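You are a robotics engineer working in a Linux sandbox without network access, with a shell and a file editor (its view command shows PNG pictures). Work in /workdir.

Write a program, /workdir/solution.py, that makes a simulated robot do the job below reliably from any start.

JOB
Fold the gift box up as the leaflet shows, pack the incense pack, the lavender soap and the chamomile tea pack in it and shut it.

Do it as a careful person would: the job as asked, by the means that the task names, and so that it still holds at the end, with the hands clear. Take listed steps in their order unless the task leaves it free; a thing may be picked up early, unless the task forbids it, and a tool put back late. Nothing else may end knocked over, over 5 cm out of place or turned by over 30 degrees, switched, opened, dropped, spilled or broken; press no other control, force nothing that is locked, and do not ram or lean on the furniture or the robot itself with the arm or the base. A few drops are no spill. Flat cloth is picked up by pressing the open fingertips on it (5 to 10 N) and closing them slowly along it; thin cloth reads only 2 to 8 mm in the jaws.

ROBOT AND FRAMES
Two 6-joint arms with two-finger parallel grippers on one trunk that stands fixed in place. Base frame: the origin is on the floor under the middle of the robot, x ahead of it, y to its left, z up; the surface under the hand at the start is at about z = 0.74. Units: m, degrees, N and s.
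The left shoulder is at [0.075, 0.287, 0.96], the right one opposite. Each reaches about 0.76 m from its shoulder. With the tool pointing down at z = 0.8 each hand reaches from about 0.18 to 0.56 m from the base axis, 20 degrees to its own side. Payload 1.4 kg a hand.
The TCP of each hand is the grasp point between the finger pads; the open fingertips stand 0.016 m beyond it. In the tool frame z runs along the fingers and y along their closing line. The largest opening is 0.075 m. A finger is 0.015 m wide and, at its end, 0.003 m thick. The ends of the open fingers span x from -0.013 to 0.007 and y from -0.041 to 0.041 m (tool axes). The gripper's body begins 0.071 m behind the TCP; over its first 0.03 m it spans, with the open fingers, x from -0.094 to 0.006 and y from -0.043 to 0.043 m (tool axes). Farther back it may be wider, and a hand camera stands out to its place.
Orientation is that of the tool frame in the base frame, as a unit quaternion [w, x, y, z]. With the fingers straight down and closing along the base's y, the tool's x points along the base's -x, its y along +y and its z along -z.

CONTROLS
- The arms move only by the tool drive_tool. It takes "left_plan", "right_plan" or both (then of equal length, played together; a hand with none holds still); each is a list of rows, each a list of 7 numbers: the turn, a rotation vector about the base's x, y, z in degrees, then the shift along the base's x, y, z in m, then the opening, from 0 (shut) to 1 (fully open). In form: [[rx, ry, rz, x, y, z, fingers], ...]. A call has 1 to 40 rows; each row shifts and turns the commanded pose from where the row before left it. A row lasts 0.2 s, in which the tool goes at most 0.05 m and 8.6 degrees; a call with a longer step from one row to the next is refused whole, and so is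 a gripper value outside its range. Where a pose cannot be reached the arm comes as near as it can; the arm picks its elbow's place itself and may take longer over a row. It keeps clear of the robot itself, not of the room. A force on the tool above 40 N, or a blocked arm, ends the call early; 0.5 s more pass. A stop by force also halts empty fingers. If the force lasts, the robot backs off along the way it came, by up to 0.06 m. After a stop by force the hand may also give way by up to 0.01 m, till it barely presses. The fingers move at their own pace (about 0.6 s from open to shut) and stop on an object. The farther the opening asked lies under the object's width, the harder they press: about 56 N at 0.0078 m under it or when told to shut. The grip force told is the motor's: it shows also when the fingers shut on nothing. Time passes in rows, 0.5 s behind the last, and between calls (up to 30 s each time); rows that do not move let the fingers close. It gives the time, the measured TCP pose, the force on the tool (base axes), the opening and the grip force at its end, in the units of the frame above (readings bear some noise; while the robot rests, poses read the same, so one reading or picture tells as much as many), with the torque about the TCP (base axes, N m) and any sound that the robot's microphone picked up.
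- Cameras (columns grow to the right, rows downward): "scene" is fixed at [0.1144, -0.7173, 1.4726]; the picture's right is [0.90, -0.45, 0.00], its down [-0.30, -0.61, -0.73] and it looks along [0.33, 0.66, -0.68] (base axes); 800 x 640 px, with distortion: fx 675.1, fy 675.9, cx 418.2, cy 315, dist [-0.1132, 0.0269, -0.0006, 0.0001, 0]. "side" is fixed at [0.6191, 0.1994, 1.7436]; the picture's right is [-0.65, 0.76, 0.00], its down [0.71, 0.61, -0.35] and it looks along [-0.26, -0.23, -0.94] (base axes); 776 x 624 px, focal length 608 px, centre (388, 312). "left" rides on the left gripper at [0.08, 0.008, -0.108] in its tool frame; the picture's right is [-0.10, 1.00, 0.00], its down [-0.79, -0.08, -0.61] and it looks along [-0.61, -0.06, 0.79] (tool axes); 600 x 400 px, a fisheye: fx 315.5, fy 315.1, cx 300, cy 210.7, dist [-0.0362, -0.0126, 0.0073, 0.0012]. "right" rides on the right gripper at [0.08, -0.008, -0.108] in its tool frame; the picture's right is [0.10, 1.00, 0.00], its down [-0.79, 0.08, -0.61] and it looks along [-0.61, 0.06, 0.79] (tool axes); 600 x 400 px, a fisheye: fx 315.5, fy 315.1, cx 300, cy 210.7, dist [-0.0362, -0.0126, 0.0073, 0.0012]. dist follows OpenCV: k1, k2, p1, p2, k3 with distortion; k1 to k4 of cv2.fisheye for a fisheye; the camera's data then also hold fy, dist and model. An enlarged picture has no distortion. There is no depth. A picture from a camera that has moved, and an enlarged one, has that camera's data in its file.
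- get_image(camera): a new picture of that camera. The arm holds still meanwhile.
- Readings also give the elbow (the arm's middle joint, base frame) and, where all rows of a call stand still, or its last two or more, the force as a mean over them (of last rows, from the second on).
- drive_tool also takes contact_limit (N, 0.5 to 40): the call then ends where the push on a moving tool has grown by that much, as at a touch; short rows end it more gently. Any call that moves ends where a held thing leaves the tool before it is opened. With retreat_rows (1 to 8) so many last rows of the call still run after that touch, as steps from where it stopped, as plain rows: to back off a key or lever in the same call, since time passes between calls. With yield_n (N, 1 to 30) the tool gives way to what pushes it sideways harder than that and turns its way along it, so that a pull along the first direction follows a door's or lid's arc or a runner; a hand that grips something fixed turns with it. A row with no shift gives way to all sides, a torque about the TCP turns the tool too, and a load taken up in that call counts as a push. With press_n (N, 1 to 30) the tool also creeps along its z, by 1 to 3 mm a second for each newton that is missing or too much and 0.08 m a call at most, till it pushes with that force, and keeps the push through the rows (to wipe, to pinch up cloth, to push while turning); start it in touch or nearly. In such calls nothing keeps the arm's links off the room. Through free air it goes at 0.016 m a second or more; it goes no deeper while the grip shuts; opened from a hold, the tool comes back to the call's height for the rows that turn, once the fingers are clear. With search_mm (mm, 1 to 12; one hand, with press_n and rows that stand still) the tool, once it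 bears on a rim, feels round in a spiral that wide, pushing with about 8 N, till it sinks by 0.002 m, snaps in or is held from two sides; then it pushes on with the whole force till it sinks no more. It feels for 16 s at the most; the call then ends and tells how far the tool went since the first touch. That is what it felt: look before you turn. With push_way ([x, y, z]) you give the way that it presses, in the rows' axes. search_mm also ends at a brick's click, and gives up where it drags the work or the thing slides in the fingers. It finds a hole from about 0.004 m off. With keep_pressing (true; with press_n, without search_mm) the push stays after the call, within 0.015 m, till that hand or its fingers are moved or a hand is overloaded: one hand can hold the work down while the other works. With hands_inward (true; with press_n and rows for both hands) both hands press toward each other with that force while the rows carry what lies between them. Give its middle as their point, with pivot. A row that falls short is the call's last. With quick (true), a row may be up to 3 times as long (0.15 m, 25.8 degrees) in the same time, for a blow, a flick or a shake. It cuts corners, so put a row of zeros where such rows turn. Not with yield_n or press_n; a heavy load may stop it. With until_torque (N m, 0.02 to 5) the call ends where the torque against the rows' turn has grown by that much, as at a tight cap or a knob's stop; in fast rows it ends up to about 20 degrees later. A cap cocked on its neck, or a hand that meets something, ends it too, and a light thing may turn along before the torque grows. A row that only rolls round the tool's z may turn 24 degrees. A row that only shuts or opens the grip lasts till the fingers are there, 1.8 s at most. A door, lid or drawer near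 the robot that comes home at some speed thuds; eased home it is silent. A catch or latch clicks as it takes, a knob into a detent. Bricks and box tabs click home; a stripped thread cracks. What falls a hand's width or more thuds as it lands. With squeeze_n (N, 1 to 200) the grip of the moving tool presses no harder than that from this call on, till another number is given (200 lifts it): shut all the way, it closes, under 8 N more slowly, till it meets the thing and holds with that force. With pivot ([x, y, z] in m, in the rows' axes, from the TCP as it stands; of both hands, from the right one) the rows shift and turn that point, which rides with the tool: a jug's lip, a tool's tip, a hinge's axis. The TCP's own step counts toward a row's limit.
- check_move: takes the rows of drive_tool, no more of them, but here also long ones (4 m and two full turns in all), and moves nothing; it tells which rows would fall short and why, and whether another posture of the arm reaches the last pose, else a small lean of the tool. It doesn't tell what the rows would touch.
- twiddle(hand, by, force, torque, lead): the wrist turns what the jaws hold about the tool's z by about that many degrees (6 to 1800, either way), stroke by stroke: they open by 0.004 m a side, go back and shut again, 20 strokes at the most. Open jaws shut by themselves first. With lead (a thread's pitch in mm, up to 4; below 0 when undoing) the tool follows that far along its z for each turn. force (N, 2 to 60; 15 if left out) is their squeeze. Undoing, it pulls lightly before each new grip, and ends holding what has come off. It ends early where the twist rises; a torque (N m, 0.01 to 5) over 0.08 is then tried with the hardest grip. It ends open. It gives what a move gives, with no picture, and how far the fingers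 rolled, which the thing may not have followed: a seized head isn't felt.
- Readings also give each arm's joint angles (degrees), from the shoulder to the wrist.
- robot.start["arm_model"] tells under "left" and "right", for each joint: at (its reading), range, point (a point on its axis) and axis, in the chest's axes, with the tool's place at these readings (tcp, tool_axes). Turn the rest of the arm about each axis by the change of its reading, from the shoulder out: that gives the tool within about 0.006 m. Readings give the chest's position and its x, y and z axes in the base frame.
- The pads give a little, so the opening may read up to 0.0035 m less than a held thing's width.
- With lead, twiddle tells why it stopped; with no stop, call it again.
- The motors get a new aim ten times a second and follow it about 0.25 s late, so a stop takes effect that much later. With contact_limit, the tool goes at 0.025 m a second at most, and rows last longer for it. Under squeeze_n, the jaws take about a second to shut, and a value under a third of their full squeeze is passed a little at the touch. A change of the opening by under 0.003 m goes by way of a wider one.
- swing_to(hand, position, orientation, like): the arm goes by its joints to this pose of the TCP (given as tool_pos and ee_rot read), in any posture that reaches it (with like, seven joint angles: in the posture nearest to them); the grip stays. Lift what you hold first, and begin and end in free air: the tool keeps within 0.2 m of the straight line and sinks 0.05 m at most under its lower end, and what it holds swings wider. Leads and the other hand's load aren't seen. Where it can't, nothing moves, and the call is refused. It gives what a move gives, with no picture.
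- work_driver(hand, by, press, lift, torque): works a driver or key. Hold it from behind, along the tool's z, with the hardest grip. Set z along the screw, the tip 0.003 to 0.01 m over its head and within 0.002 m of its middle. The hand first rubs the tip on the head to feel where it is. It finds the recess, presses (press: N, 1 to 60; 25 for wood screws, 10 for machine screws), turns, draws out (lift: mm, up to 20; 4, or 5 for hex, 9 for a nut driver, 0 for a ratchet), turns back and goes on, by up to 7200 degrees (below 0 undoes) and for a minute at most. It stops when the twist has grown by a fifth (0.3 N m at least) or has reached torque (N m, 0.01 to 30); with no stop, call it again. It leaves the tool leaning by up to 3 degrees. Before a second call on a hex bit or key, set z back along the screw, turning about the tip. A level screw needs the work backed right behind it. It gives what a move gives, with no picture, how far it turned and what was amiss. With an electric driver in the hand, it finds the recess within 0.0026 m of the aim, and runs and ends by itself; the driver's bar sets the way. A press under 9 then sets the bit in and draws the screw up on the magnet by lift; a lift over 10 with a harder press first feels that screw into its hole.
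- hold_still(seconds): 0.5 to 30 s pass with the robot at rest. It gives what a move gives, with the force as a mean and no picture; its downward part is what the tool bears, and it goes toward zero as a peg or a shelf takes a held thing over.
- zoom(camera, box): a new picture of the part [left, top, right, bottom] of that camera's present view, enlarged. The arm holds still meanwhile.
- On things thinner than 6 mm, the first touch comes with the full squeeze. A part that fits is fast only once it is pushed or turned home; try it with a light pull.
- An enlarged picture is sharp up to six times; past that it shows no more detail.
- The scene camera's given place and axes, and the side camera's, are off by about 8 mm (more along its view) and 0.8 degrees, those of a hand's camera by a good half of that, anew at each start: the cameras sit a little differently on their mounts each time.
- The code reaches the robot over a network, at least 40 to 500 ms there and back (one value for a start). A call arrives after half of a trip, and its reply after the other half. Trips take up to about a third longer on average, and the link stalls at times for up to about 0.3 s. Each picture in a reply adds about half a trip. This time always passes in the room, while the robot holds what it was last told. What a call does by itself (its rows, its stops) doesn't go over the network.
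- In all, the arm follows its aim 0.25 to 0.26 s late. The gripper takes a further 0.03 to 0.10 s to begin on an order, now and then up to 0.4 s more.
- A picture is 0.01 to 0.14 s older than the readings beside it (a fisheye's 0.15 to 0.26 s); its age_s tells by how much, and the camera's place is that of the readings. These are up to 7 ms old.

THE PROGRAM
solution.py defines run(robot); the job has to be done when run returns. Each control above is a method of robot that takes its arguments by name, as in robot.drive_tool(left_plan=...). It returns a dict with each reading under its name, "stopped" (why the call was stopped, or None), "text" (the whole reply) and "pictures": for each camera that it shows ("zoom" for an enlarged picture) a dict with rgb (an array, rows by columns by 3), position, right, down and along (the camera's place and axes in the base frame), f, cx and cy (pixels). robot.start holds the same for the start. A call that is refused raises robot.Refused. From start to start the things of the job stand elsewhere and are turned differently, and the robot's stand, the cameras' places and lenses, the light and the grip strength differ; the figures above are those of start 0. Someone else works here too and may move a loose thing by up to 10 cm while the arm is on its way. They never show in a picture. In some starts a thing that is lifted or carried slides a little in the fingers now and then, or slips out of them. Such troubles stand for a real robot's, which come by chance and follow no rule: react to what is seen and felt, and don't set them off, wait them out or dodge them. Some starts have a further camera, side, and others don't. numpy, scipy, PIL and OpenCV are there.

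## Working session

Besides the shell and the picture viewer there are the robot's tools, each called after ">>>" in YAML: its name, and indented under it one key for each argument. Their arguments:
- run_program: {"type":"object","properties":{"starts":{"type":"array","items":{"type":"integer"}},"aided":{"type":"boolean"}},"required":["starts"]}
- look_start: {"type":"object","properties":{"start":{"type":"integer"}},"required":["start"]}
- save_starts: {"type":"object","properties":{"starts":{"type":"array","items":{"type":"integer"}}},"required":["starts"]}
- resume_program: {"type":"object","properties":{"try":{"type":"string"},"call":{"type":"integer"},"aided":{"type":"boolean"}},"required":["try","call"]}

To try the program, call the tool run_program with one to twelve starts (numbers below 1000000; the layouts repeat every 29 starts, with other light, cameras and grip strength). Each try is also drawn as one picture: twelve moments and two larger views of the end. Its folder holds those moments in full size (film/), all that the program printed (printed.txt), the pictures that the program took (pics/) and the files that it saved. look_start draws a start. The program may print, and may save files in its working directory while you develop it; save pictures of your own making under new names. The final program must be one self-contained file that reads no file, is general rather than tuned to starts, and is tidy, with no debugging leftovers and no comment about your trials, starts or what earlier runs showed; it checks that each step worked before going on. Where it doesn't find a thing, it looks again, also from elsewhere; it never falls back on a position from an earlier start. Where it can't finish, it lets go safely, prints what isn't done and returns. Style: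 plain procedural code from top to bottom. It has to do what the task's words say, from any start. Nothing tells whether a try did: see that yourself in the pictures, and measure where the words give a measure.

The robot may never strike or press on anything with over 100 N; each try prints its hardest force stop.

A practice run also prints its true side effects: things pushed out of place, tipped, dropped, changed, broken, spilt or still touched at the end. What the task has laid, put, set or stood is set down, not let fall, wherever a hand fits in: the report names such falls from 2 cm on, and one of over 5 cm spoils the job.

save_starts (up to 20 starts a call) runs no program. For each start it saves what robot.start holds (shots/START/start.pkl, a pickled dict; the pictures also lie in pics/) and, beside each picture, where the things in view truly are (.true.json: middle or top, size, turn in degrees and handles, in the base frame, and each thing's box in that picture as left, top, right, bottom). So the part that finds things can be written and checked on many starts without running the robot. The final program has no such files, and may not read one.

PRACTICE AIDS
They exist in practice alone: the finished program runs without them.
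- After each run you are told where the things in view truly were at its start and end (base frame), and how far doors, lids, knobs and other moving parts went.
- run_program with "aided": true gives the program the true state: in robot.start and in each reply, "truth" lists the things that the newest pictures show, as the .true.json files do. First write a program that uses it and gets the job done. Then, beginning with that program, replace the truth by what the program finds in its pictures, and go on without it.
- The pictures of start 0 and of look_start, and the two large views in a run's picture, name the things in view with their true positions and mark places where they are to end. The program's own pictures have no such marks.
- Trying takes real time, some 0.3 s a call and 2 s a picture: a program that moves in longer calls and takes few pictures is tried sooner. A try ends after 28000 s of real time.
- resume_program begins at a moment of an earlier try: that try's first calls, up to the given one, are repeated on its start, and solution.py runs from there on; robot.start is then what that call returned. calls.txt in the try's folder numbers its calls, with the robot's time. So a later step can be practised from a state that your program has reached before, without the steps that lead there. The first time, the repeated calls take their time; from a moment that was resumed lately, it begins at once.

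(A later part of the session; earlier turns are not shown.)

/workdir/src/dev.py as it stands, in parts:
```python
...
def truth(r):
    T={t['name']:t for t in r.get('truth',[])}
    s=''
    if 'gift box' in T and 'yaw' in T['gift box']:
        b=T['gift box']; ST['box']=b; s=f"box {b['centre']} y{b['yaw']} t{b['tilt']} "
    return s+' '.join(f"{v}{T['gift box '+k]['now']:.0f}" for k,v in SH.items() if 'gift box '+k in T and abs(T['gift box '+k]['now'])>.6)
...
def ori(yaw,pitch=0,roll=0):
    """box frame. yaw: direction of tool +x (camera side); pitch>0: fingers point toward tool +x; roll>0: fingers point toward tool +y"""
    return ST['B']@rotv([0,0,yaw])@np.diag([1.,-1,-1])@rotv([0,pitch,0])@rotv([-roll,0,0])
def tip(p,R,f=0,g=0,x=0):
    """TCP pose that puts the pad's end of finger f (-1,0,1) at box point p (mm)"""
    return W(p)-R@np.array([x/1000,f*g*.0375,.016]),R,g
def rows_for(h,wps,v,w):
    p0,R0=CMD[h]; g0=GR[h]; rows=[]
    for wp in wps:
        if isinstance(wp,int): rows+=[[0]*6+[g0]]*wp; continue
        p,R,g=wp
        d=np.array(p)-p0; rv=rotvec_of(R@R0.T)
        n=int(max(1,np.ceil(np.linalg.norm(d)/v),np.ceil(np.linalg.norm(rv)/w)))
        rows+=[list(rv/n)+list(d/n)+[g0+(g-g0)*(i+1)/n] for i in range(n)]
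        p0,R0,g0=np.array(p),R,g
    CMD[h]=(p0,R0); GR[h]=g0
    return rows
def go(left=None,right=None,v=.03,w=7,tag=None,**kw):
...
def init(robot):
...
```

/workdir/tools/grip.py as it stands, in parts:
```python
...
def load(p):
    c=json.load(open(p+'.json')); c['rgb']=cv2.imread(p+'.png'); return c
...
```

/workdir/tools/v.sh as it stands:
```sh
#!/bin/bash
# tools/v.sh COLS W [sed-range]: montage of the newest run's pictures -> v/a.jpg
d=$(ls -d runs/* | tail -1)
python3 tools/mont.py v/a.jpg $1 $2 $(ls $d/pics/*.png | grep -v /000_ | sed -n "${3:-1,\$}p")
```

```bash
cd /workdir && ls start0/pics pics shots/8 shots/8/pics runs/013_start8 && cat shots/8/pics/000_scene.true.json | head -c 3500; cat src/e3.py
```

```text
pics:

runs/013_start8:
calls.txt
film
film.png
pics
printed.txt
probe.pkl
solution.py

shots/8:
pics
start.pkl

shots/8/pics:
000_left.json
000_left.png
000_left.true.json
000_right.json
000_right.png
000_right.true.json
000_scene.json
000_scene.png
000_scene.true.json
000_side.json
000_side.png
000_side.true.json

start0/pics:
000_left.json
000_left.png
000_right.json
000_right.png
000_scene.json
000_scene.png
000_side.json
000_side.png
{"time_s": 0.0, "things": [{"name": "gift box", "centre": [0.466, -0.063, 0.741], "size": [0.183, 0.163, 0.003], "yaw": 0.0, "tilt": 0, "foot_top_z": [0.74, 0.743], "box": [391, 265, 574, 367]}, {"name": "incense pack", "centre": [0.674, -0.307, 0.75], "size": [0.13, 0.03, 0.02], "yaw": -110.0, "tilt": 0, "foot_top_z": [0.74, 0.76], "box": [421, 155, 450, 184]}, {"name": "gift box inside", "top": [0.466, -0.062, 0.743], "size": [0.156, 0.126], "yaw": 0.0}, {"name": "lavender soap", "centre": [0.602, 0.245, 0.75], "size": [0.075, 0.046, 0.02], "yaw": -53.0, "tilt": 0, "foot_top_z": [0.74, 0.76], "box": [215,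 359, 266, 417]}, {"name": "chamomile tea pack", "centre": [0.407, 0.349, 0.75], "size": [0.08, 0.05, 0.021], "yaw": 97.0, "tilt": 0, "foot_top_z": [0.74, 0.761], "box": [258, 494, 348, 586]}, {"name": "gift box left lid wing", "centre": [0.361, 0.146, 0.741], "handles": [[0.347, 0.157, 0.741]], "moves": "turns", "axis": [0.0, 1.0, 0.0], "pivot": [0.379, 0.143, 0.741], "now": 0.0, "shut_open": [90.0, 0.0], "box": [409, 392, 491, 480]}, {"name": "gift box left back ear", "centre": [0.35, 0.042, 0.741], "handles": [[0.36, 0.063, 0.741]], "moves": "turns", "axis": [1.0, 0.0, 0.0], "pivot": [0.349, 0.015, 0.741], "now": 0.0, "shut_open": [90.0, 0.0], "box": [487, 366, 542, 408]}, {"name": "gift box left front ear", "centre": [0.35, -0.171, 0.741], "handles": [[0.359, -0.193, 0.741]], "moves": "turns", "axis": [-1.0, 0.0, 0.0], "pivot": [0.349, -0.141, 0.741], "now": -0.0, "shut_open": [90.0, 0.0], "box": [575, 274, 617, 311]}, {"name": "gift box left side", "centre": [0.35, -0.063, 0.741], "moves": "turns", "axis": [0.0, 1.0, 0.0], "pivot": [0.374, -0.063, 0.741], "now": 0.0, "shut_open": [90.0, 0.0], "box": [510, 296, 605, 384]}, {"name": "gift box lid", "centre": [0.466, 0.143, 0.741], "moves": "turns", "axis": [1.0, 0.0, 0.0], "pivot": [0.466, 0.066, 0.741], "now": 0.0, "shut_open": [90.0, 0.0], "box": [287, 326, 484, 474]}, {"name": "gift box back wall", "centre": [0.466, 0.042, 0.741], "moves": "turns", "axis": [1.0, 0.0, 0.0], "pivot": [0.466, 0.018, 0.741], "now": -0.0, "shut_open": [90.0, 0.0], "box": [367, 304, 509, 391]}, {"name": "gift box lid flap", "centre": [0.466, 0.239, 0.741], "handles": [[0.466, 0.251, 0.741]], "moves": "turns", "axis": [1.0, 0.0, 0.0], "pivot": [0.466, 0.219, 0.741], "now": 0.0, "shut_open": [90.0, 0.0], "box": [274, 400, 401, 491]}, {"name":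 "gift box front wall", "centre": [0.465, -0.169, 0.741], "moves": "turns", "axis": [-1.0, 0.0, 0.0], "pivot": [0.465, -0.145, 0.741], "now": -0.0, "shut_open": [90.0, 0.0], "box": [509, 258, 592, 296]}, {"name": "gift box wall top", "centre": [0.465, -0.196, 0.741], "moves": "turns", "axis": [-1.0, 0.0, 0.0], "pivot": [0.465, -0.193, 0.741], "now": -0.0, "shut_open": [90.0, 0.0], "box": [558, 259, 591, 276]}, {"name": "gift box inner wall", "centre": [0.465, -0.223, 0.741], "handles": [[0.465, -0.239, 0.741]], "moves": "turns", "axis": [-1.0, 0.0, 0.0], "pivot": [0.465, -0.2, 0.741], "now": 0.0, "shut_open": [90.0, 0.0], "box": [559, 239, 604, 274]}, {"name": "gift box right lid wing", "centre": [0.571, 0.146, 0.741], "handles": [[0.585, 0.157, 0.741]], "moves": "turns", "axis": [0.0, -1.0, 0.0], "pivot": [0.553, 0.143, 0.741], "now": 0.0, "shut_open": [90.0, 0.0], "box": [276, 326, 367, 395]}]}import re
def run(robot):
    init(robot); ST['B']=np.eye(3)
    go(left=[(np.array([.3,.3,.9]),DOWN,1)],right=[(np.array([.3,-.3,.9]),DOWN,1)])
    rng=np.random.default_rng(0); out=[]
    def rnd(h):
        return ori(180-SG[h]*35+rng.uniform(-100,100),rng.uniform(-35,25),rng.uniform(-30,30))
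    def row(a,b,g): return [float(x) for x in np.r_[rotvec_of(b[1]@a[1].T),b[0]-a[0],g]]
    while len(out)<330:
        body=len(out)>=220
        g=[float(rng.choice([0,1.])) for _ in range(2)]
        Rl,Rr=rnd('left'),rnd('right')
        if body:
            pl=np.array([.3,.3,.9]);Rl=DOWN; pr=np.array([.32,rng.uniform(-.35,0),rng.uniform(.76,.9)]); d=np.array([-.005,0,0])
        else:
            pl=np.array([rng.uniform(.3,.45),rng.uniform(-.02,.08),rng.uniform(.76,.84)])
            pr=pl+[rng.uniform(-.12,.12),-.27,rng.uniform(-.0,.05)]; d=np.array([0,.007,0])
        if aik('left',pl,Rl)[1]<5 or aik('right',pr,Rr)[1]<5 or aik('right',pr+d*(20 if body else 38),Rr)[1]<3: continue
        L=[row(CMD['left'],(pl,Rl),g[0])]+[[0]*6+[g[0]]]*39
        Rw=[row(CMD['right'],(pr,Rr),g[1])]+[[0,0,0]+[float(x) for x in d]+[g[1]]]*39
        t=robot.check_move(left_plan=L,right_plan=Rw)['text']
        out.append((pl,Rl,pr,Rr,d,g,t))
    pickle.dump(out,open('probe.pkl','wb'))
    print([o[-1][-130:] for o in out[:2]+out[-2:]])
```

View /workdir/start0/pics/000_scene.png

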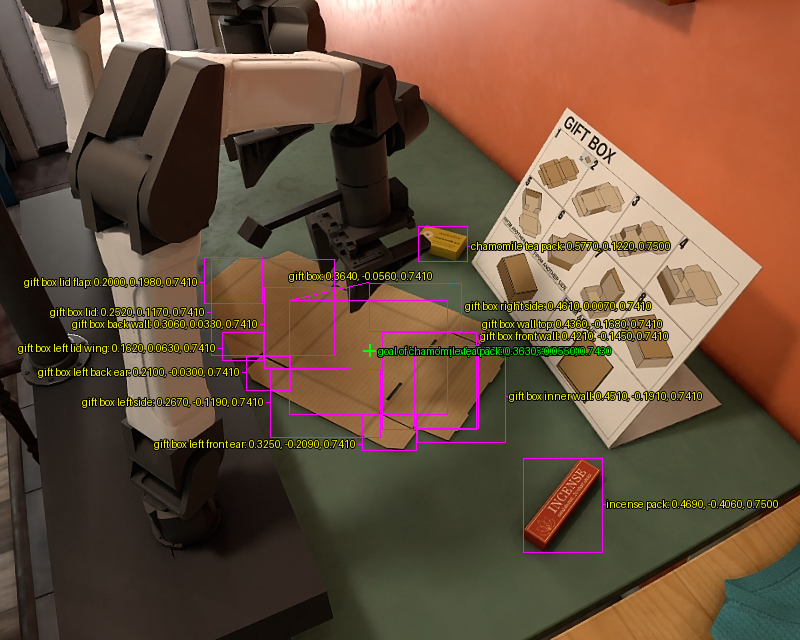

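```bash
cd /workdir && ls v runs runs/*/pics | head -120; cat tools/mont.py
```

```text
runs:
002_start0
004_start17
005_start6
006_start5
007_start5
008_start8
009_start8
010_start8
011_start8
012_start8
013_start8

runs/002_start0/pics:
000_left.json
000_left.png
000_right.json
000_right.png
000_scene.json
000_scene.png
000_side.json
000_side.png
001_zoom.json
001_zoom.png
002_zoom.json
002_zoom.png
003_zoom.json
003_zoom.png
004_zoom.json
004_zoom.png
005_zoom.json
005_zoom.png
006_zoom.json
006_zoom.png

runs/004_start17/pics:
000_left.json
000_left.png
000_right.json
000_right.png
000_scene.json
000_scene.png
000_side.json
000_side.png
001_zoom.json
001_zoom.png
002_zoom.json
002_zoom.png
003_zoom.json
003_zoom.png
004_zoom.json
004_zoom.png
005_zoom.json
005_zoom.png
006_zoom.json
006_zoom.png
007_zoom.json
007_zoom.png
008_zoom.json
008_zoom.png

runs/005_start6/pics:
000_left.json
000_left.png
000_right.json
000_right.png
000_scene.json
000_scene.png
000_side.json
000_side.png
007_zoom.json
007_zoom.png
064_zoom.json
064_zoom.png
065_zoom.json
065_zoom.png
066_right.json
066_right.png
068_zoom.json
068_zoom.png
069_zoom.json
069_zoom.png
070_right.json
070_right.png
073_zoom.json
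073_zoom.png
074_zoom.json
074_zoom.png
075_right.json
075_right.png
078_zoom.json
078_zoom.png
079_zoom.json
079_zoom.png
080_right.json
080_right.png

runs/006_start5/pics:
000_left.json
000_left.png
000_right.json
000_right.png
000_scene.json
000_scene.png
000_side.json
000_side.png
005_zoom.json
005_zoom.png
006_zoom.json
006_zoom.png
019_zoom.json
019_zoom.png
021_right.json
021_right.png
028_zoom.json
028_zoom.png
054_zoom.json
054_zoom.png

runs/007_start5/pics:
import cv2,sys,numpy as np
def mont(files,out,cols,w=None,labels=None):
    ims=[]
    for i,f in enumerate(files):
        im=cv2.imread(f) if isinstance(f,str) else f
        if w: im=cv2.resize(im,(w,int(im.shape[0]*w/im.shape[1])),interpolation=cv2.INTER_AREA)
        im=im.copy()
        if labels: cv2.putText(im,str(labels[i]),(4,18),0,0.55,(0,255,255),2)
        ims.append(im)
    H=max(i.shape[0] for i in ims);W=max(i.shape[1] for i in ims)
    rows=(len(ims)+cols-1)//cols
    o=np.zeros((rows*H,cols*W,3),np.uint8)
    for k,i in enumerate(ims):
        o[k//cols*H:k//cols*H+i.shape[0],k%cols*W:k%cols*W+i.shape[1]]=i
    cv2.imwrite(out,o)
if __name__=='__main__':
    out=sys.argv[1];cols=int(sys.argv[2]);w=int(sys.argv[3]);fs=sys.argv[4:]
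    mont(fs,out,cols,w,[f.split('/')[-1][:-4] if 'shots' not in f else f.split('/')[1] for f in fs])
```

```bash
cd /workdir && python3 tools/mont.py v/a.jpg 3 560 runs/002_start0/pics/00[1-6]_zoom.png
```

```text
(no output)
```

View /workdir/v/a.jpg

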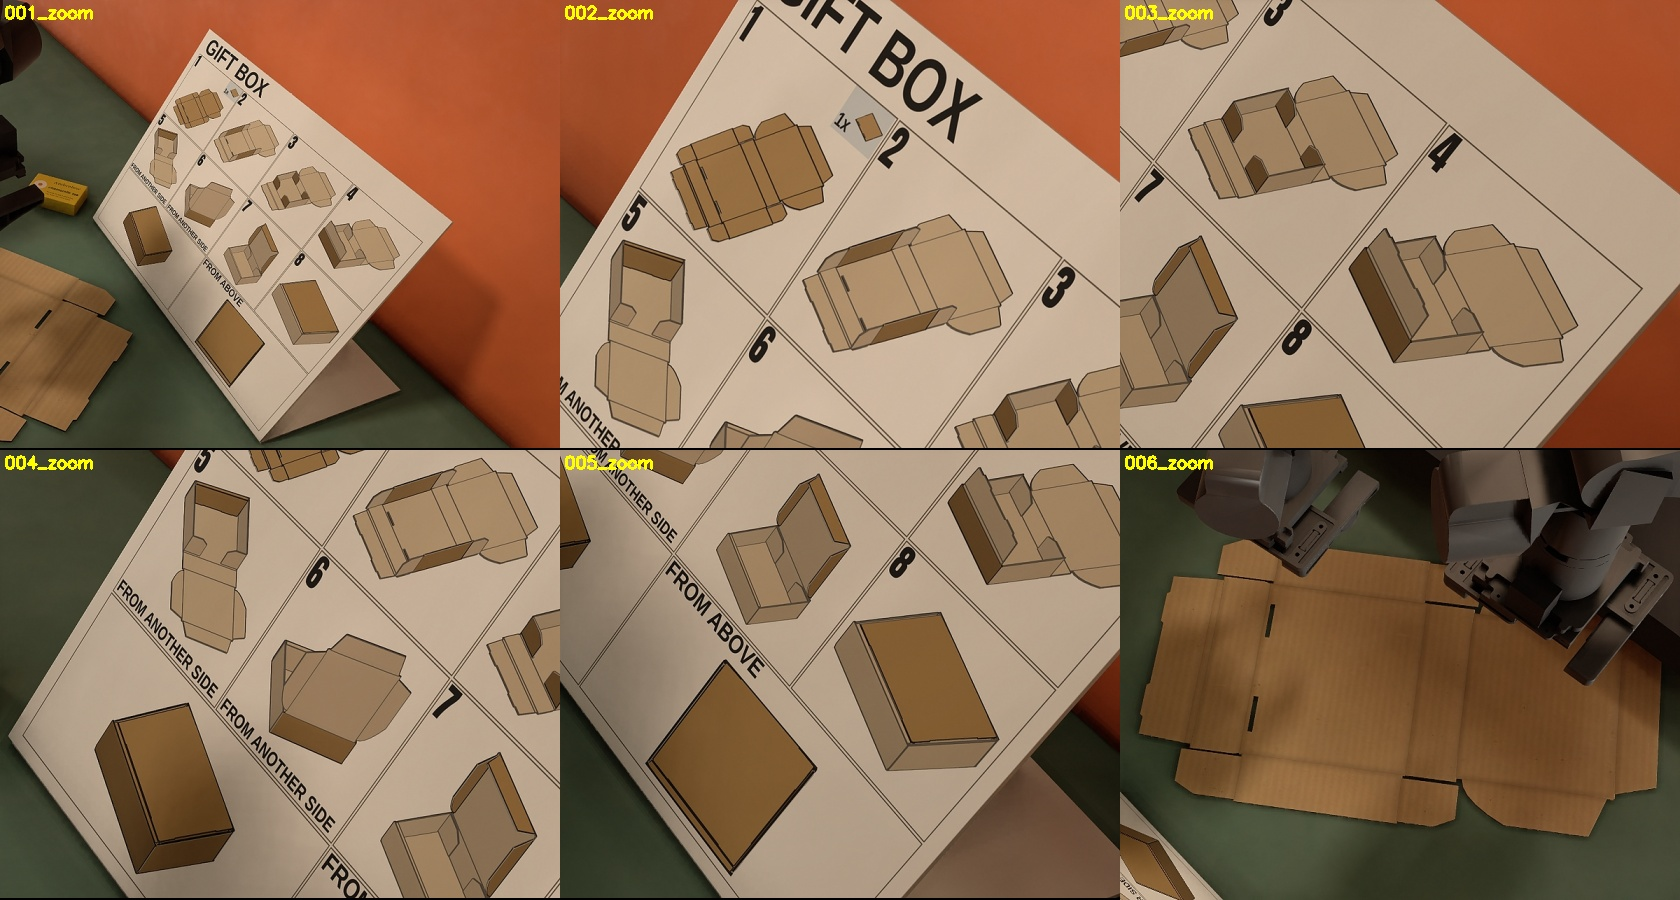

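```bash
cd /workdir && cat > src/e2.py <<'EOF'
def arc(a,r,off=0):
    c,s=np.cos(np.radians(a)),np.sin(np.radians(a))
    return [-85.6-r*c-off*s,-40,1+r*s-off*c]
def run(robot):
    init(robot)
    Rl=ori(160,-20,-30)
    go(left=[tip([50,70,100],Rl),tip([50,70,15],Rl),tip([50,70,0],Rl),tip([48,70,-25],Rl),2],right=[tip([-150,-120,130],ori(200),g=1)],tag='hold')
    Rr=ori(270,0,-10)
    f=1
    go(right=[tip([-150,-40,60],Rr,f,1),tip([-150,-40,10],Rr,f,1),tip([-146,-40,2],Rr,f,1),2],tag='above')
    for x,z in((-140,0),(-135,-1),(-128,0),(-120,1)):
        go(right=[tip([x,-40,z],Rr,f,1),1],v=.005,tag=f'in{x}')
    robot.zoom(camera='right',box=[200,100,450,260])
    for a in(10,20,30,40,50,60,75):
        r=go(right=[tip(arc(a,34),Rr,f,1),1],v=.005,tag=f'arc{a}')
        if a in(20,50): robot.zoom(camera='right',box=[200,100,450,260])
    go(right=[tip([-150,-40,25],Rr,f,1),1],v=.01,tag=f'back')
    r=robot.hold_still(seconds=20); print(truth(r))
EOF
cat > mk.sh <<'EOF'
#!/bin/bash
cat src/kin.py src/arm.py src/dev.py src/$1.py > solution.py
EOF
chmod +x mk.sh; ./mk.sh e2; python3 tools/dry.py 8
```

```text
dry ok
```

>>> run_program:
  starts: [8]
  aided: true

```text
start 8: the program ran to its end; ended at 46 s after 18 calls; force stops 0; side effects: gift box is still touched; picture: runs/014_start8/film.png
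truly, at the start (base frame, m): gift box middle [0.466, -0.063, 0.741], turned 0.0 degrees; incense pack middle [0.674, -0.307, 0.75], turned -110.0 degrees; gift box inside top [0.466, -0.062, 0.743], turned 0.0 degrees; lavender soap middle [0.602, 0.245, 0.75], turned -53.0 degrees; chamomile tea pack middle [0.407, 0.349, 0.75], turned 97.0 degrees; gift box left lid wing middle [0.361, 0.146, 0.741], turned to 0.0 degrees (shut 90.0, open 0.0); gift box left back ear middle [0.35, 0.042, 0.741], turned to 0.0 degrees (shut 90.0, open 0.0); gift box left front ear middle [0.35, -0.171, 0.741], turned to -0.0 degrees (shut 90.0, open 0.0); gift box left side middle [0.35, -0.063, 0.741], turned to 0.0 degrees (shut 90.0, open 0.0); gift box lid middle [0.466, 0.143, 0.741], turned to 0.0 degrees (shut 90.0, open 0.0); gift box back wall middle [0.466, 0.042, 0.741], turned to -0.0 degrees (shut 90.0, open 0.0); gift box lid flap middle [0.466, 0.239, 0.741], turned to 0.0 degrees (shut 90.0, open 0.0); gift box front wall middle [0.465, -0.169, 0.741], turned to -0.0 degrees (shut 90.0, open 0.0); gift box wall top middle [0.465, -0.196, 0.741], turned to -0.0 degrees (shut 90.0, open 0.0); gift box inner wall middle [0.465, -0.223, 0.741], turned to 0.0 degrees (shut 90.0, open 0.0); gift box right lid wing middle [0.571, 0.146, 0.741], turned to 0.0 degrees (shut 90.0, open 0.0)
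truly, at the end (base frame, m): gift box middle [0.471, -0.069, 0.741], turned 0.0 degrees; incense pack middle [0.674, -0.307, 0.75], turned -110.0 degrees; gift box inside top [0.471, -0.068, 0.743], turned 0.0 degrees; lavender soap middle [0.602, 0.245, 0.75], turned -53.0 degrees; chamomile tea pack middle [0.407, 0.349, 0.75], turned 97.0 degrees; gift box back wall middle [0.471, 0.036, 0.741], turned to 0.1 degrees (shut 90.0, open 0.0); gift box left side middle [0.355, -0.069, 0.742], turned to 0.0 degrees (shut 90.0, open 0.0); gift box right back ear middle [0.587, 0.036, 0.742], turned to 0.1 degrees (shut 90.0, open 0.0); gift box left front ear middle [0.355, -0.176, 0.742], turned to -0.0 degrees (shut 90.0, open 0.0); gift box right side middle [0.586, -0.07, 0.742], turned to 0.1 degrees (shut 90.0, open 0.0); gift box lid middle [0.471, 0.137, 0.742], turned to -0.0 degrees (shut 90.0, open 0.0); gift box right lid wing middle [0.577, 0.14, 0.742], turned to 0.0 degrees (shut 90.0, open 0.0); gift box front wall middle [0.471, -0.175, 0.742], turned to -0.0 degrees (shut 90.0, open 0.0); gift box left back ear middle [0.356, 0.036, 0.742], turned to 0.1 degrees (shut 90.0, open 0.0); gift box wall top middle [0.47, -0.202, 0.742], turned to -0.0 degrees (shut 90.0, open 0.0); gift box inner wall middle [0.47, -0.229, 0.742], turned to -0.0 degrees (shut 90.0, open 0.0)
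truly, parts that move: gift box left lid wing turns from 90 (shut) to 0 (open) degrees: 0 at the start, 0 to 0 on the way, 0 at the end; gift box left back ear turns from 90 (shut) to 0 (open) degrees: 0 at the start, 0 to 0.1 on the way, 0.1 at the end; gift box left front ear turns from 90 (shut) to 0 (open) degrees: -0 at the start, -0 to -0 on the way, -0 at the end; gift box left side turns from 90 (shut) to 0 (open) degrees: 0 at the start, 0 to 0.2 on the way, 0 at the end; gift box lid turns from 90 (shut) to 0 (open) degrees: 0 at the start, 0 to 0 on the way, -0 at the end; gift box back wall turns from 90 (shut) to 0 (open) degrees: -0 at the start, -0 to 0.1 on the way, 0.1 at the end; gift box lid flap turns from 90 (shut) to 0 (open) degrees: 0 at the start, 0 to 0 on the way, 0 at the end; gift box front wall turns from 90 (shut) to 0 (open) degrees: -0 at the start, -0 to -0 on the way, -0 at the end
hold     l e[ 7.1 -7.7 35.3] a3 F[-1.4  2.5  8.5] w0 r e[-0.9  0.7  0.6] a0 F[0.3 0.2 0. ] w75 | box [0.469, -0.068, 0.741] y-1.0 t0  
above    r e[0.2 2.1 0.6] a0 F[-1.   0.5  0.1] w75 | box [0.469, -0.068, 0.741] y-1.0 t0  
in-140   r e[-4.9  1.5  1.3] a1 F[-2.7  0.6  2.1] w75 | box [0.469, -0.068, 0.741] y-1.0 t0  
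in-135   r e[-8.8  1.1  1.8] a1 F[-3.2  0.3  2.3] w75 | box [0.469, -0.068, 0.741] y-1.0 t0  
in-128   r e[-12.2   0.1   0.2] a2 F[-2.2  0.   2.8] w75 | box [0.469, -0.068, 0.741] y-1.0 t0  
in-120   r e[-10.4  -0.7  -0.3] a2 F[-3.6  0.1  0.4] w75 | box [0.47, -0.069, 0.741] y0.0 t0  
arc10    r e[-10.4  -0.5  -4.1] a2 F[-1.7  0.7 -1.1] w75 | box [0.471, -0.069, 0.741] y0.0 t0  
arc20    r e[-4.9  0.3 -3.4] a1 F[ 0.1 -0.2 -0.7] w75 | box [0.471, -0.069, 0.741] y0.0 t0  
arc30    r e[-3.4  0.3 -3.3] a1 F[-0.3  0.7  0.1] w75 | box [0.471, -0.069, 0.741] y0.0 t0  
arc40    r e[-3.9  1.  -4.2] a1 F[-0.6 -0.8 -0.8] w75 | box [0.471, -0.069, 0.741] y0.0 t0  
arc50    r e[-1.8  1.1 -2.6] a1 F[ 0.2 -0.1 -0.4] w75 | box [0.471, -0.069, 0.741] y0.0 t0  
arc60    r e[-1.8  0.5 -1.5] a1 F[-0.4 -0.1 -0.6] w75 | box [0.471, -0.069, 0.741] y0.0 t0  
arc75    r e[-0.6  2.9  2. ] a1 F[-0.4 -1.6  0. ] w75 | box [0.471, -0.069, 0.741] y0.0 t0  
back     r e[-1.9 -1.2 -0.9] a0 F[1.8 0.4 0.2] w75 | box [0.471, -0.069, 0.741] y0.0 t0  
box [0.471, -0.069, 0.741] y0.0 t0
```

```bash
cd /workdir && tools/v.sh 3 560
```

```text
(no output)
```

View /workdir/v/a.jpg

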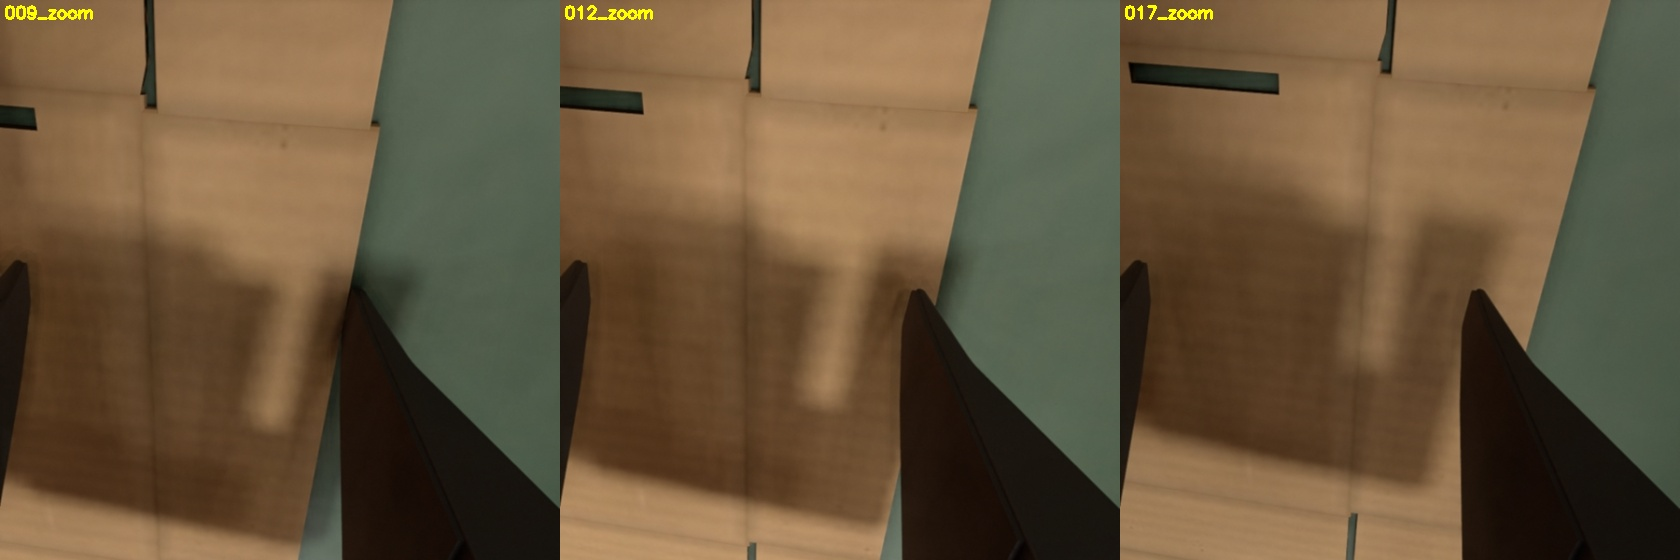

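```bash
cd /workdir && sed -n '/^def run/,$p' runs/011_start8/solution.py; cat runs/011_start8/printed.txt; python3 -c "
import pickle
d=pickle.load(open('shots/8/start.pkl','rb'));print(d.keys()); print(d['text'][:1500])"
```

```text
def run(robot):
    init(robot)
    R=ori(270,0,-4)
    go(left=[tip([-150,350,200],ori(180),g=1)],right=[tip([-150,-120,130],ori(200),g=1)],tag='hold')
    # finger -1 is the inner (far) one
    xi=-72
    go(right=[tip([xi,-20,60],R,-1,1),tip([xi,-20,12],R,-1,1),2],tag='above')
    go(right=[tip([xi,-20,-14],R,-1,1),2],v=.005,tag='down')
    robot.zoom(camera='right',box=[150,80,450,260])
    p=CMD['right'][0]
    r=go(right=[(p,R,0),5],tag='squeeze',squeeze_n=8)
    robot.zoom(camera='right',box=[150,80,450,260])
    for a in(0,-5,-10,-15,-20,-25,-30,-40):
        R=ori(270,0,-4-a); w=r['right_grip_width']/.075
        r=go(right=[(tip([xi-3,-20,-18],R,-1,w)[0],R,0),2],v=.01,w=3,tag=f'rot{a}')
        if a in(-10,-30): robot.zoom(camera='right',box=[150,80,450,260])
    go(right=[(CMD['right'][0],R,1),3],tag='open')
    go(right=[(CMD['right'][0]+[0,0,.05],R,1),3],tag='up')
hold     l e[-0.3  3.3  1. ] a0 F[1.1 0.5 0.4] w75 r e[-0.5 -0.6 -2.1] a0 F[-3.2 -1.9 -0.9] w75 | box [0.466, -0.063, 0.741] y0.0 t0  
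above    r e[2.6 0.4 1.7] a1 F[-0.8  0.2  0.7] w75 | box [0.466, -0.063, 0.741] y0.0 t0  
down     r e[ 0.8  0.5 20.6] a0 F[-2.1 -2.6 10.6] w75 | box [0.466, -0.063, 0.741] y0.0 t0  
squeeze  r e[-6.7  0.1 18.7] a1 F[-3.3 -0.1 11.9] w44 | box [0.463, -0.064, 0.741] y-1.0 t0  
rot0     r e[-12.4  -0.2  21.6] a2 F[-5.4  0.3 13.7] w43 | box [0.469, -0.064, 0.742] y0.0 t0  
rot-5    r e[-0.7 -0.5 20.8] a1 F[-3.2 -0.7  9.6] w42 | box [0.484, -0.066, 0.741] y-1.0 t0 LS3 
rot-10   r e[-0.8 -0.5 21.3] a1 F[-3.5 -0.8  9.7] w42 | box [0.484, -0.066, 0.741] y-1.0 t0 LS7 
rot-15   r e[ 3.8  0.6 19.5] a1 F[-4.8 -3.5  9. ] w25 | box [0.482, -0.066, 0.742] y-1.0 t0  
rot-20   r e[ 2.   1.7 19.1] a1 F[3.1 3.1 4.6] w0 | box [0.478, -0.066, 0.741] y-2.0 t0  
rot-25   r e[-7.8  0.2 22.3] a2 F[-2.8 -0.9  7.2] w0 | box [0.478, -0.066, 0.741] y-2.0 t0  
rot-30   r e[-8.4  0.  22.5] a2 F[-2.2 -1.   5.3] w0 | box [0.478, -0.066, 0.741] y-2.0 t0  
rot-40   r e[-10.6  -0.8  24.3] a5 F[-0.3  0.   7.4] w0 | box [0.478, -0.066, 0.741] y-2.0 t0  
open     r e[-17.5   8.2  42. ] a6 F[-11.7  -3.9  14. ] w73 | box [0.5, -0.059, 0.742] y0.0 t0 LB1 
STOPPED None ['right(row 1: joint 4 at its end (1 is at the shoulder); short by 0.009 m and 0.0 degrees)']
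up       r e[0. 0. 0.] a0 F[-1.2  2.8  7.2] w74 | box [0.5, -0.059, 0.742] y0.0 t0 LB1 
dict_keys(['stopped', 'text', 'time_s', 'left_tool_pos', 'left_ee_rot', 'left_force', 'left_ft_torque', 'left_grip_width', 'left_gripper_force', 'left_joint angles', 'left_elbow', 'right_tool_pos', 'right_ee_rot', 'right_force', 'right_ft_torque', 'right_grip_width', 'right_gripper_force', 'right_joint angles', 'right_elbow', 'chest position', 'chest axes', 'pictures', 'arm_model'])
time_s: 0.0
left_tool_pos: [0.3074, 0.1323, 0.9762]
left_ee_rot: [0.004, 0.001, 1.0, -0.001]
left_force: [-0.2, -0.9, -0.8]
left_ft_torque: [0.0, 0.01, -0.01]
left_grip_width: 0.0751
left_gripper_force: 0.1
left_joint angles: [30.0, 13.7, 0.0, 90.1, 75.9, 90.1, 29.9]
left_elbow: [0.1322, 0.2589, 1.2182]
right_tool_pos: [0.3068, -0.1308, 1.0101]
right_ee_rot: [-0.001, -0.002, 1.0, -0.002]
right_force: [1.0, 0.2, 0.1]
right_ft_torque: [0.01, -0.01, 0.0]
right_grip_width: 0.075
right_gripper_force: 0.1
right_joint angles: [30.3, 14.8, 0.0, 81.0, 84.4, 90.1, 30.1]
right_elbow: [0.1356, -0.2517, 1.2164]
chest position: [0.0001, -0.0001, 0.9599]
chest axes: [[1.0, 0.0, 0.0], [0.0, 1.0, 0.0], [0.0, 0.0, 1.0]]
```

```bash
cd /workdir && cat > src/e4.py <<'EOF'
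def run(robot):
    init(robot)
    R=ori(270,0,-6)
    go(left=[tip([-150,350,200],ori(180),g=1)],right=[tip([-150,-120,130],ori(200),g=1)],tag='hold')
    xi=-66
    go(right=[tip([xi,-20,60],R,-1,1),tip([xi,-20,12],R,-1,1),2],tag='above')
    go(right=[tip([xi,-20,-20],R,-1,1),2],v=.005,tag='down')
    robot.zoom(camera='right',box=[150,80,450,260])
    for a,w in((-6,68),(-2,66),(2,64),(6,62),(10,60),(15,58),(20,56),(25,54),(30,52),(35,49),(40,45)):
        R=ori(270,0,a)
        r=go(right=[tip([xi-3,-20,-24],R,-1,w/75)],v=.01,w=2,tag=f'rot{a}')
        if a in(-6,10,30): robot.zoom(camera='right',box=[150,80,450,260])
    go(right=[tip([xi-3,-20,-15],R,-1,1),3],tag='open')
    r=robot.hold_still(seconds=10); print(truth(r))
EOF
./mk.sh e4; python3 tools/dry.py 8
```

```text
call 15 rot25    +1:  joints (1, 'right', 2, [33.0, 72.0, 47.0, 87.0, 74.0, -61.0])
call 17 rot30    +1:  joints (-14, 'right', 2, [32.0, 84.0, 25.0, 102.0, 72.0, -63.0])
call 18 rot35    +1:  joints (-39, 'right', 2, [31.0, 91.0, 14.0, 111.0, 71.0, -65.0])
call 19 rot40    +1:  joints (-30, 'right', 0, [32.0, 90.0, 14.0, 112.0, 70.0, -65.0])
dry ok
```

>>> run_program:
  starts: [8]
  aided: true

```text
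start 8: the program ran to its end; ended at 37 s after 20 calls; force stops 0; side effects: gift box is still touched; picture: runs/015_start8/film.png
truly, at the start (base frame, m): gift box middle [0.466, -0.063, 0.741], turned 0.0 degrees; incense pack middle [0.674, -0.307, 0.75], turned -110.0 degrees; gift box inside top [0.466, -0.062, 0.743], turned 0.0 degrees; lavender soap middle [0.602, 0.245, 0.75], turned -53.0 degrees; chamomile tea pack middle [0.407, 0.349, 0.75], turned 97.0 degrees; gift box left lid wing middle [0.361, 0.146, 0.741], turned to 0.0 degrees (shut 90.0, open 0.0); gift box left back ear middle [0.35, 0.042, 0.741], turned to 0.0 degrees (shut 90.0, open 0.0); gift box left front ear middle [0.35, -0.171, 0.741], turned to -0.0 degrees (shut 90.0, open 0.0); gift box left side middle [0.35, -0.063, 0.741], turned to 0.0 degrees (shut 90.0, open 0.0); gift box lid middle [0.466, 0.143, 0.741], turned to 0.0 degrees (shut 90.0, open 0.0); gift box back wall middle [0.466, 0.042, 0.741], turned to -0.0 degrees (shut 90.0, open 0.0); gift box lid flap middle [0.466, 0.239, 0.741], turned to 0.0 degrees (shut 90.0, open 0.0); gift box front wall middle [0.465, -0.169, 0.741], turned to -0.0 degrees (shut 90.0, open 0.0); gift box wall top middle [0.465, -0.196, 0.741], turned to -0.0 degrees (shut 90.0, open 0.0); gift box inner wall middle [0.465, -0.223, 0.741], turned to 0.0 degrees (shut 90.0, open 0.0); gift box right lid wing middle [0.571, 0.146, 0.741], turned to 0.0 degrees (shut 90.0, open 0.0)
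truly, at the end (base frame, m): gift box middle [0.464, -0.063, 0.741], turned -1.0 degrees; incense pack middle [0.674, -0.307, 0.75], turned -110.0 degrees; gift box inside top [0.464, -0.062, 0.743], turned -1.0 degrees; lavender soap middle [0.602, 0.245, 0.75], turned -53.0 degrees; chamomile tea pack middle [0.407, 0.349, 0.75], turned 97.0 degrees; gift box left side middle [0.348, -0.062, 0.742], turned to 0.0 degrees (shut 90.0, open 0.0); gift box left front ear middle [0.347, -0.169, 0.742], turned to 0.0 degrees (shut 90.0, open 0.0); gift box left back ear middle [0.35, 0.043, 0.742], turned to 0.0 degrees (shut 90.0, open 0.0); gift box front wall middle [0.463, -0.169, 0.742], turned to 0.0 degrees (shut 90.0, open 0.0); gift box wall top middle [0.462, -0.197, 0.742], turned to -0.0 degrees (shut 90.0, open 0.0); gift box back wall middle [0.465, 0.042, 0.741], turned to 0.0 degrees (shut 90.0, open 0.0); gift box inner wall middle [0.462, -0.223, 0.742], turned to -0.0 degrees (shut 90.0, open 0.0); gift box right side middle [0.58, -0.065, 0.742], turned to 0.0 degrees (shut 90.0, open 0.0); gift box left lid wing middle [0.361, 0.147, 0.742], turned to 0.0 degrees (shut 90.0, open 0.0); gift box right front ear middle [0.578, -0.172, 0.742], turned to -0.0 degrees (shut 90.0, open 0.0); gift box lid middle [0.466, 0.143, 0.742], turned to -0.0 degrees (shut 90.0, open 0.0)
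truly, parts that move: gift box left lid wing turns from 90 (shut) to 0 (open) degrees: 0 at the start, 0 to 0 on the way, 0 at the end; gift box left back ear turns from 90 (shut) to 0 (open) degrees: 0 at the start, 0 to 0 on the way, 0 at the end; gift box left front ear turns from 90 (shut) to 0 (open) degrees: -0 at the start, -0 to -0 on the way, 0 at the end; gift box left side turns from 90 (shut) to 0 (open) degrees: 0 at the start, 0 to 14.9 on the way, 0 at the end; gift box lid turns from 90 (shut) to 0 (open) degrees: 0 at the start, 0 to 0 on the way, -0 at the end; gift box back wall turns from 90 (shut) to 0 (open) degrees: -0 at the start, -0 to -0 on the way, 0 at the end; gift box lid flap turns from 90 (shut) to 0 (open) degrees: 0 at the start, 0 to 0 on the way, 0 at the end; gift box front wall turns from 90 (shut) to 0 (open) degrees: -0 at the start, -0 to -0 on the way, 0 at the end
hold     l e[-0.2  3.8  0.7] a0 F[ 0.9 -0.3  1.2] w75 r e[-0.1  0.1 -0.9] a1 F[ 0.4 -0.1  0. ] w75 | box [0.466, -0.063, 0.741] y0.0 t0  
above    r e[ 2.3 -0.2  1.7] a0 F[-1.4 -0.4  0.7] w75 | box [0.466, -0.063, 0.741] y0.0 t0  
down     r e[ 1.   0.2 29.1] a0 F[-3.3 -3.2 15.9] w75 | box [0.466, -0.063, 0.741] y0.0 t0  
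rot-6    r e[-1.7 -0.3 31.4] a0 F[-3.7 -2.3 18.8] w68 | box [0.466, -0.063, 0.741] y0.0 t0  
rot-2    r e[-3.2  0.1 26.8] a1 F[-3.4 -0.4 14.3] w66 | box [0.466, -0.063, 0.741] y0.0 t0  
rot2     r e[-1.7 -0.  25.7] a2 F[-4.7 -1.3 12.8] w66 | box [0.467, -0.063, 0.741] y0.0 t0 LS3 
rot6     r e[-2.5 -0.2 26.2] a1 F[-6.9 -1.7 11.6] w64 | box [0.467, -0.064, 0.741] y0.0 t0 LS9 
rot10    r e[-4.2  0.1 26.7] a1 F[-5.  -0.8 11.4] w62 | box [0.467, -0.064, 0.741] y0.0 t0 LS15 
rot15    r e[-4.  -0.1 27.5] a1 F[-2.4 -0.1 10.1] w58 | box [0.467, -0.063, 0.741] y0.0 t0  
rot20    r e[-4.6  0.2 28. ] a1 F[-2.5 -1.1  8.5] w57 | box [0.466, -0.063, 0.741] y0.0 t0  
rot25    r e[-5.2  0.2 28.4] a1 F[-1.6 -0.3  9.6] w54 | box [0.466, -0.063, 0.741] y0.0 t0  
rot30    r e[-6.1 -0.2 29.1] a2 F[-2.6 -0.3  8.9] w52 | box [0.465, -0.063, 0.741] y0.0 t0  
rot35    r e[-8.7 -0.3 28.5] a2 F[1.2 1.3 8.3] w48 | box [0.465, -0.063, 0.741] y-1.0 t0  
rot40    r e[-13.2  -0.6  28.1] a6 F[-4.9 -2.6  9.6] w44 | box [0.464, -0.063, 0.741] y-1.0 t0  
open     r e[-14.3  -0.3  18.3] a7 F[1.8 2.4 5.1] w75 | box [0.464, -0.063, 0.741] y-1.0 t0  
box [0.464, -0.063, 0.741] y-1.0 t0
```

```bash
cd /workdir && tools/v.sh 2 750
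```

```text
(no output)
```

View /workdir/v/a.jpg

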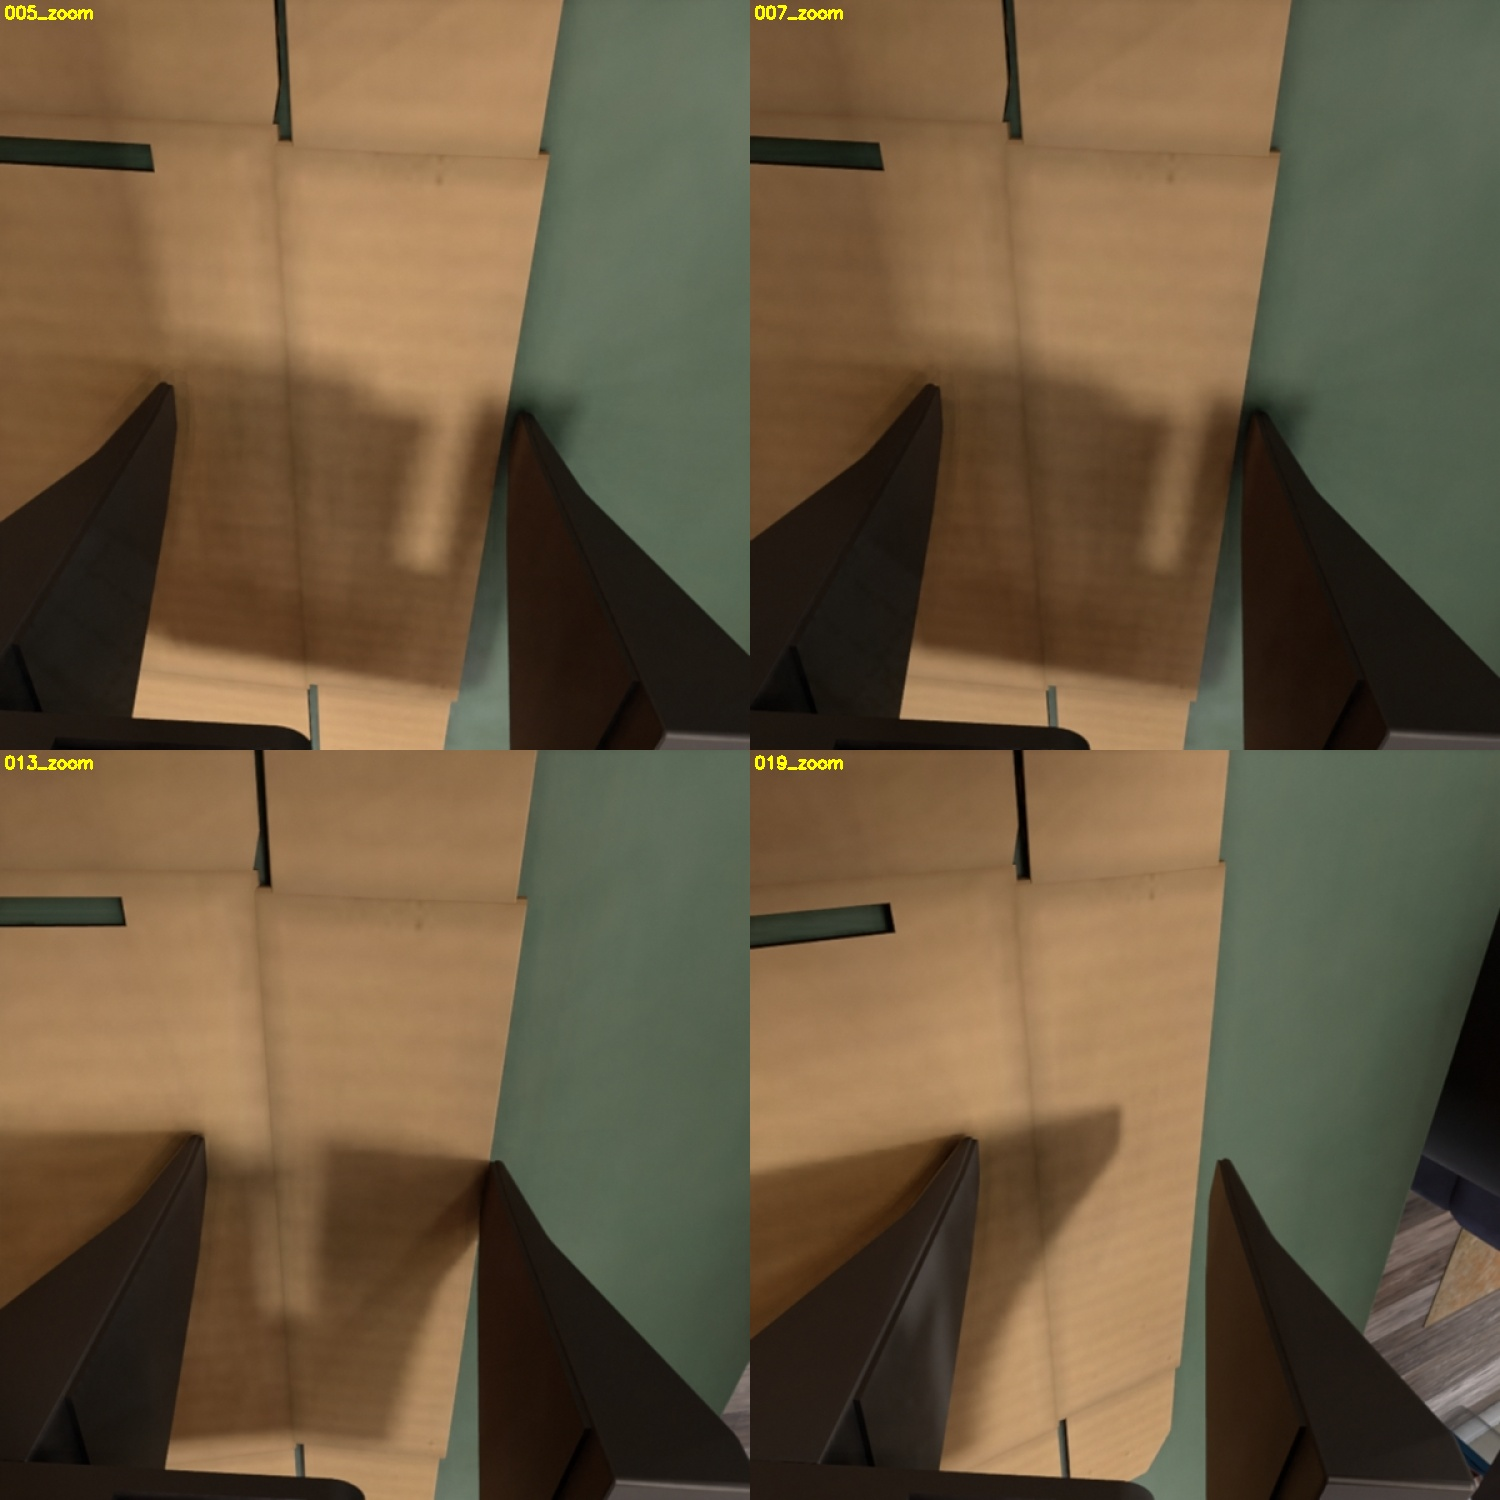

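```bash
cd /workdir && python3 - <<'EOF'
s=open('src/dev.py').read()
s=s.replace("[g0+(g-g0)*(i+1)/n]","[g]")
open('src/dev.py','w').write(s)
EOF
cat > src/e4.py <<'EOF'
def run(robot):
    init(robot)
    R=ori(270,0,6)
    go(left=[tip([-100,350,200],ori(180),g=1)],right=[tip([50,-120,130],ori(220),g=1)],tag='hold')
    xi=72
    go(right=[tip([xi,-20,60],R,1,1),tip([xi,-20,12],R,1,1),2],tag='above')
    go(right=[tip([xi,-20,-20],R,1,1),2],v=.005,tag='down')
    robot.zoom(camera='right',box=[150,80,450,260])
    for a,w in((-6,68),(2,64),(10,60),(18,56),(26,52),(34,48),(42,42)):
        R=ori(270,0,-a)
        r=go(right=[tip([xi+3,-20,-24],R,1,w/75)],v=.015,w=4,tag=f'rot{a}')
    robot.zoom(camera='right',box=[150,80,450,260])
    go(right=[tip([xi+3,-20,-15],R,1,1),3],tag='open')
    r=robot.hold_still(seconds=10); print(truth(r))
EOF
./mk.sh e4; python3 tools/dry.py 5
```

```text
call 2 hold     +1:  joints (-4, 'right', 7, [35.0, 76.0, 22.0, 88.0, 87.0, -61.0])
dry ok
```

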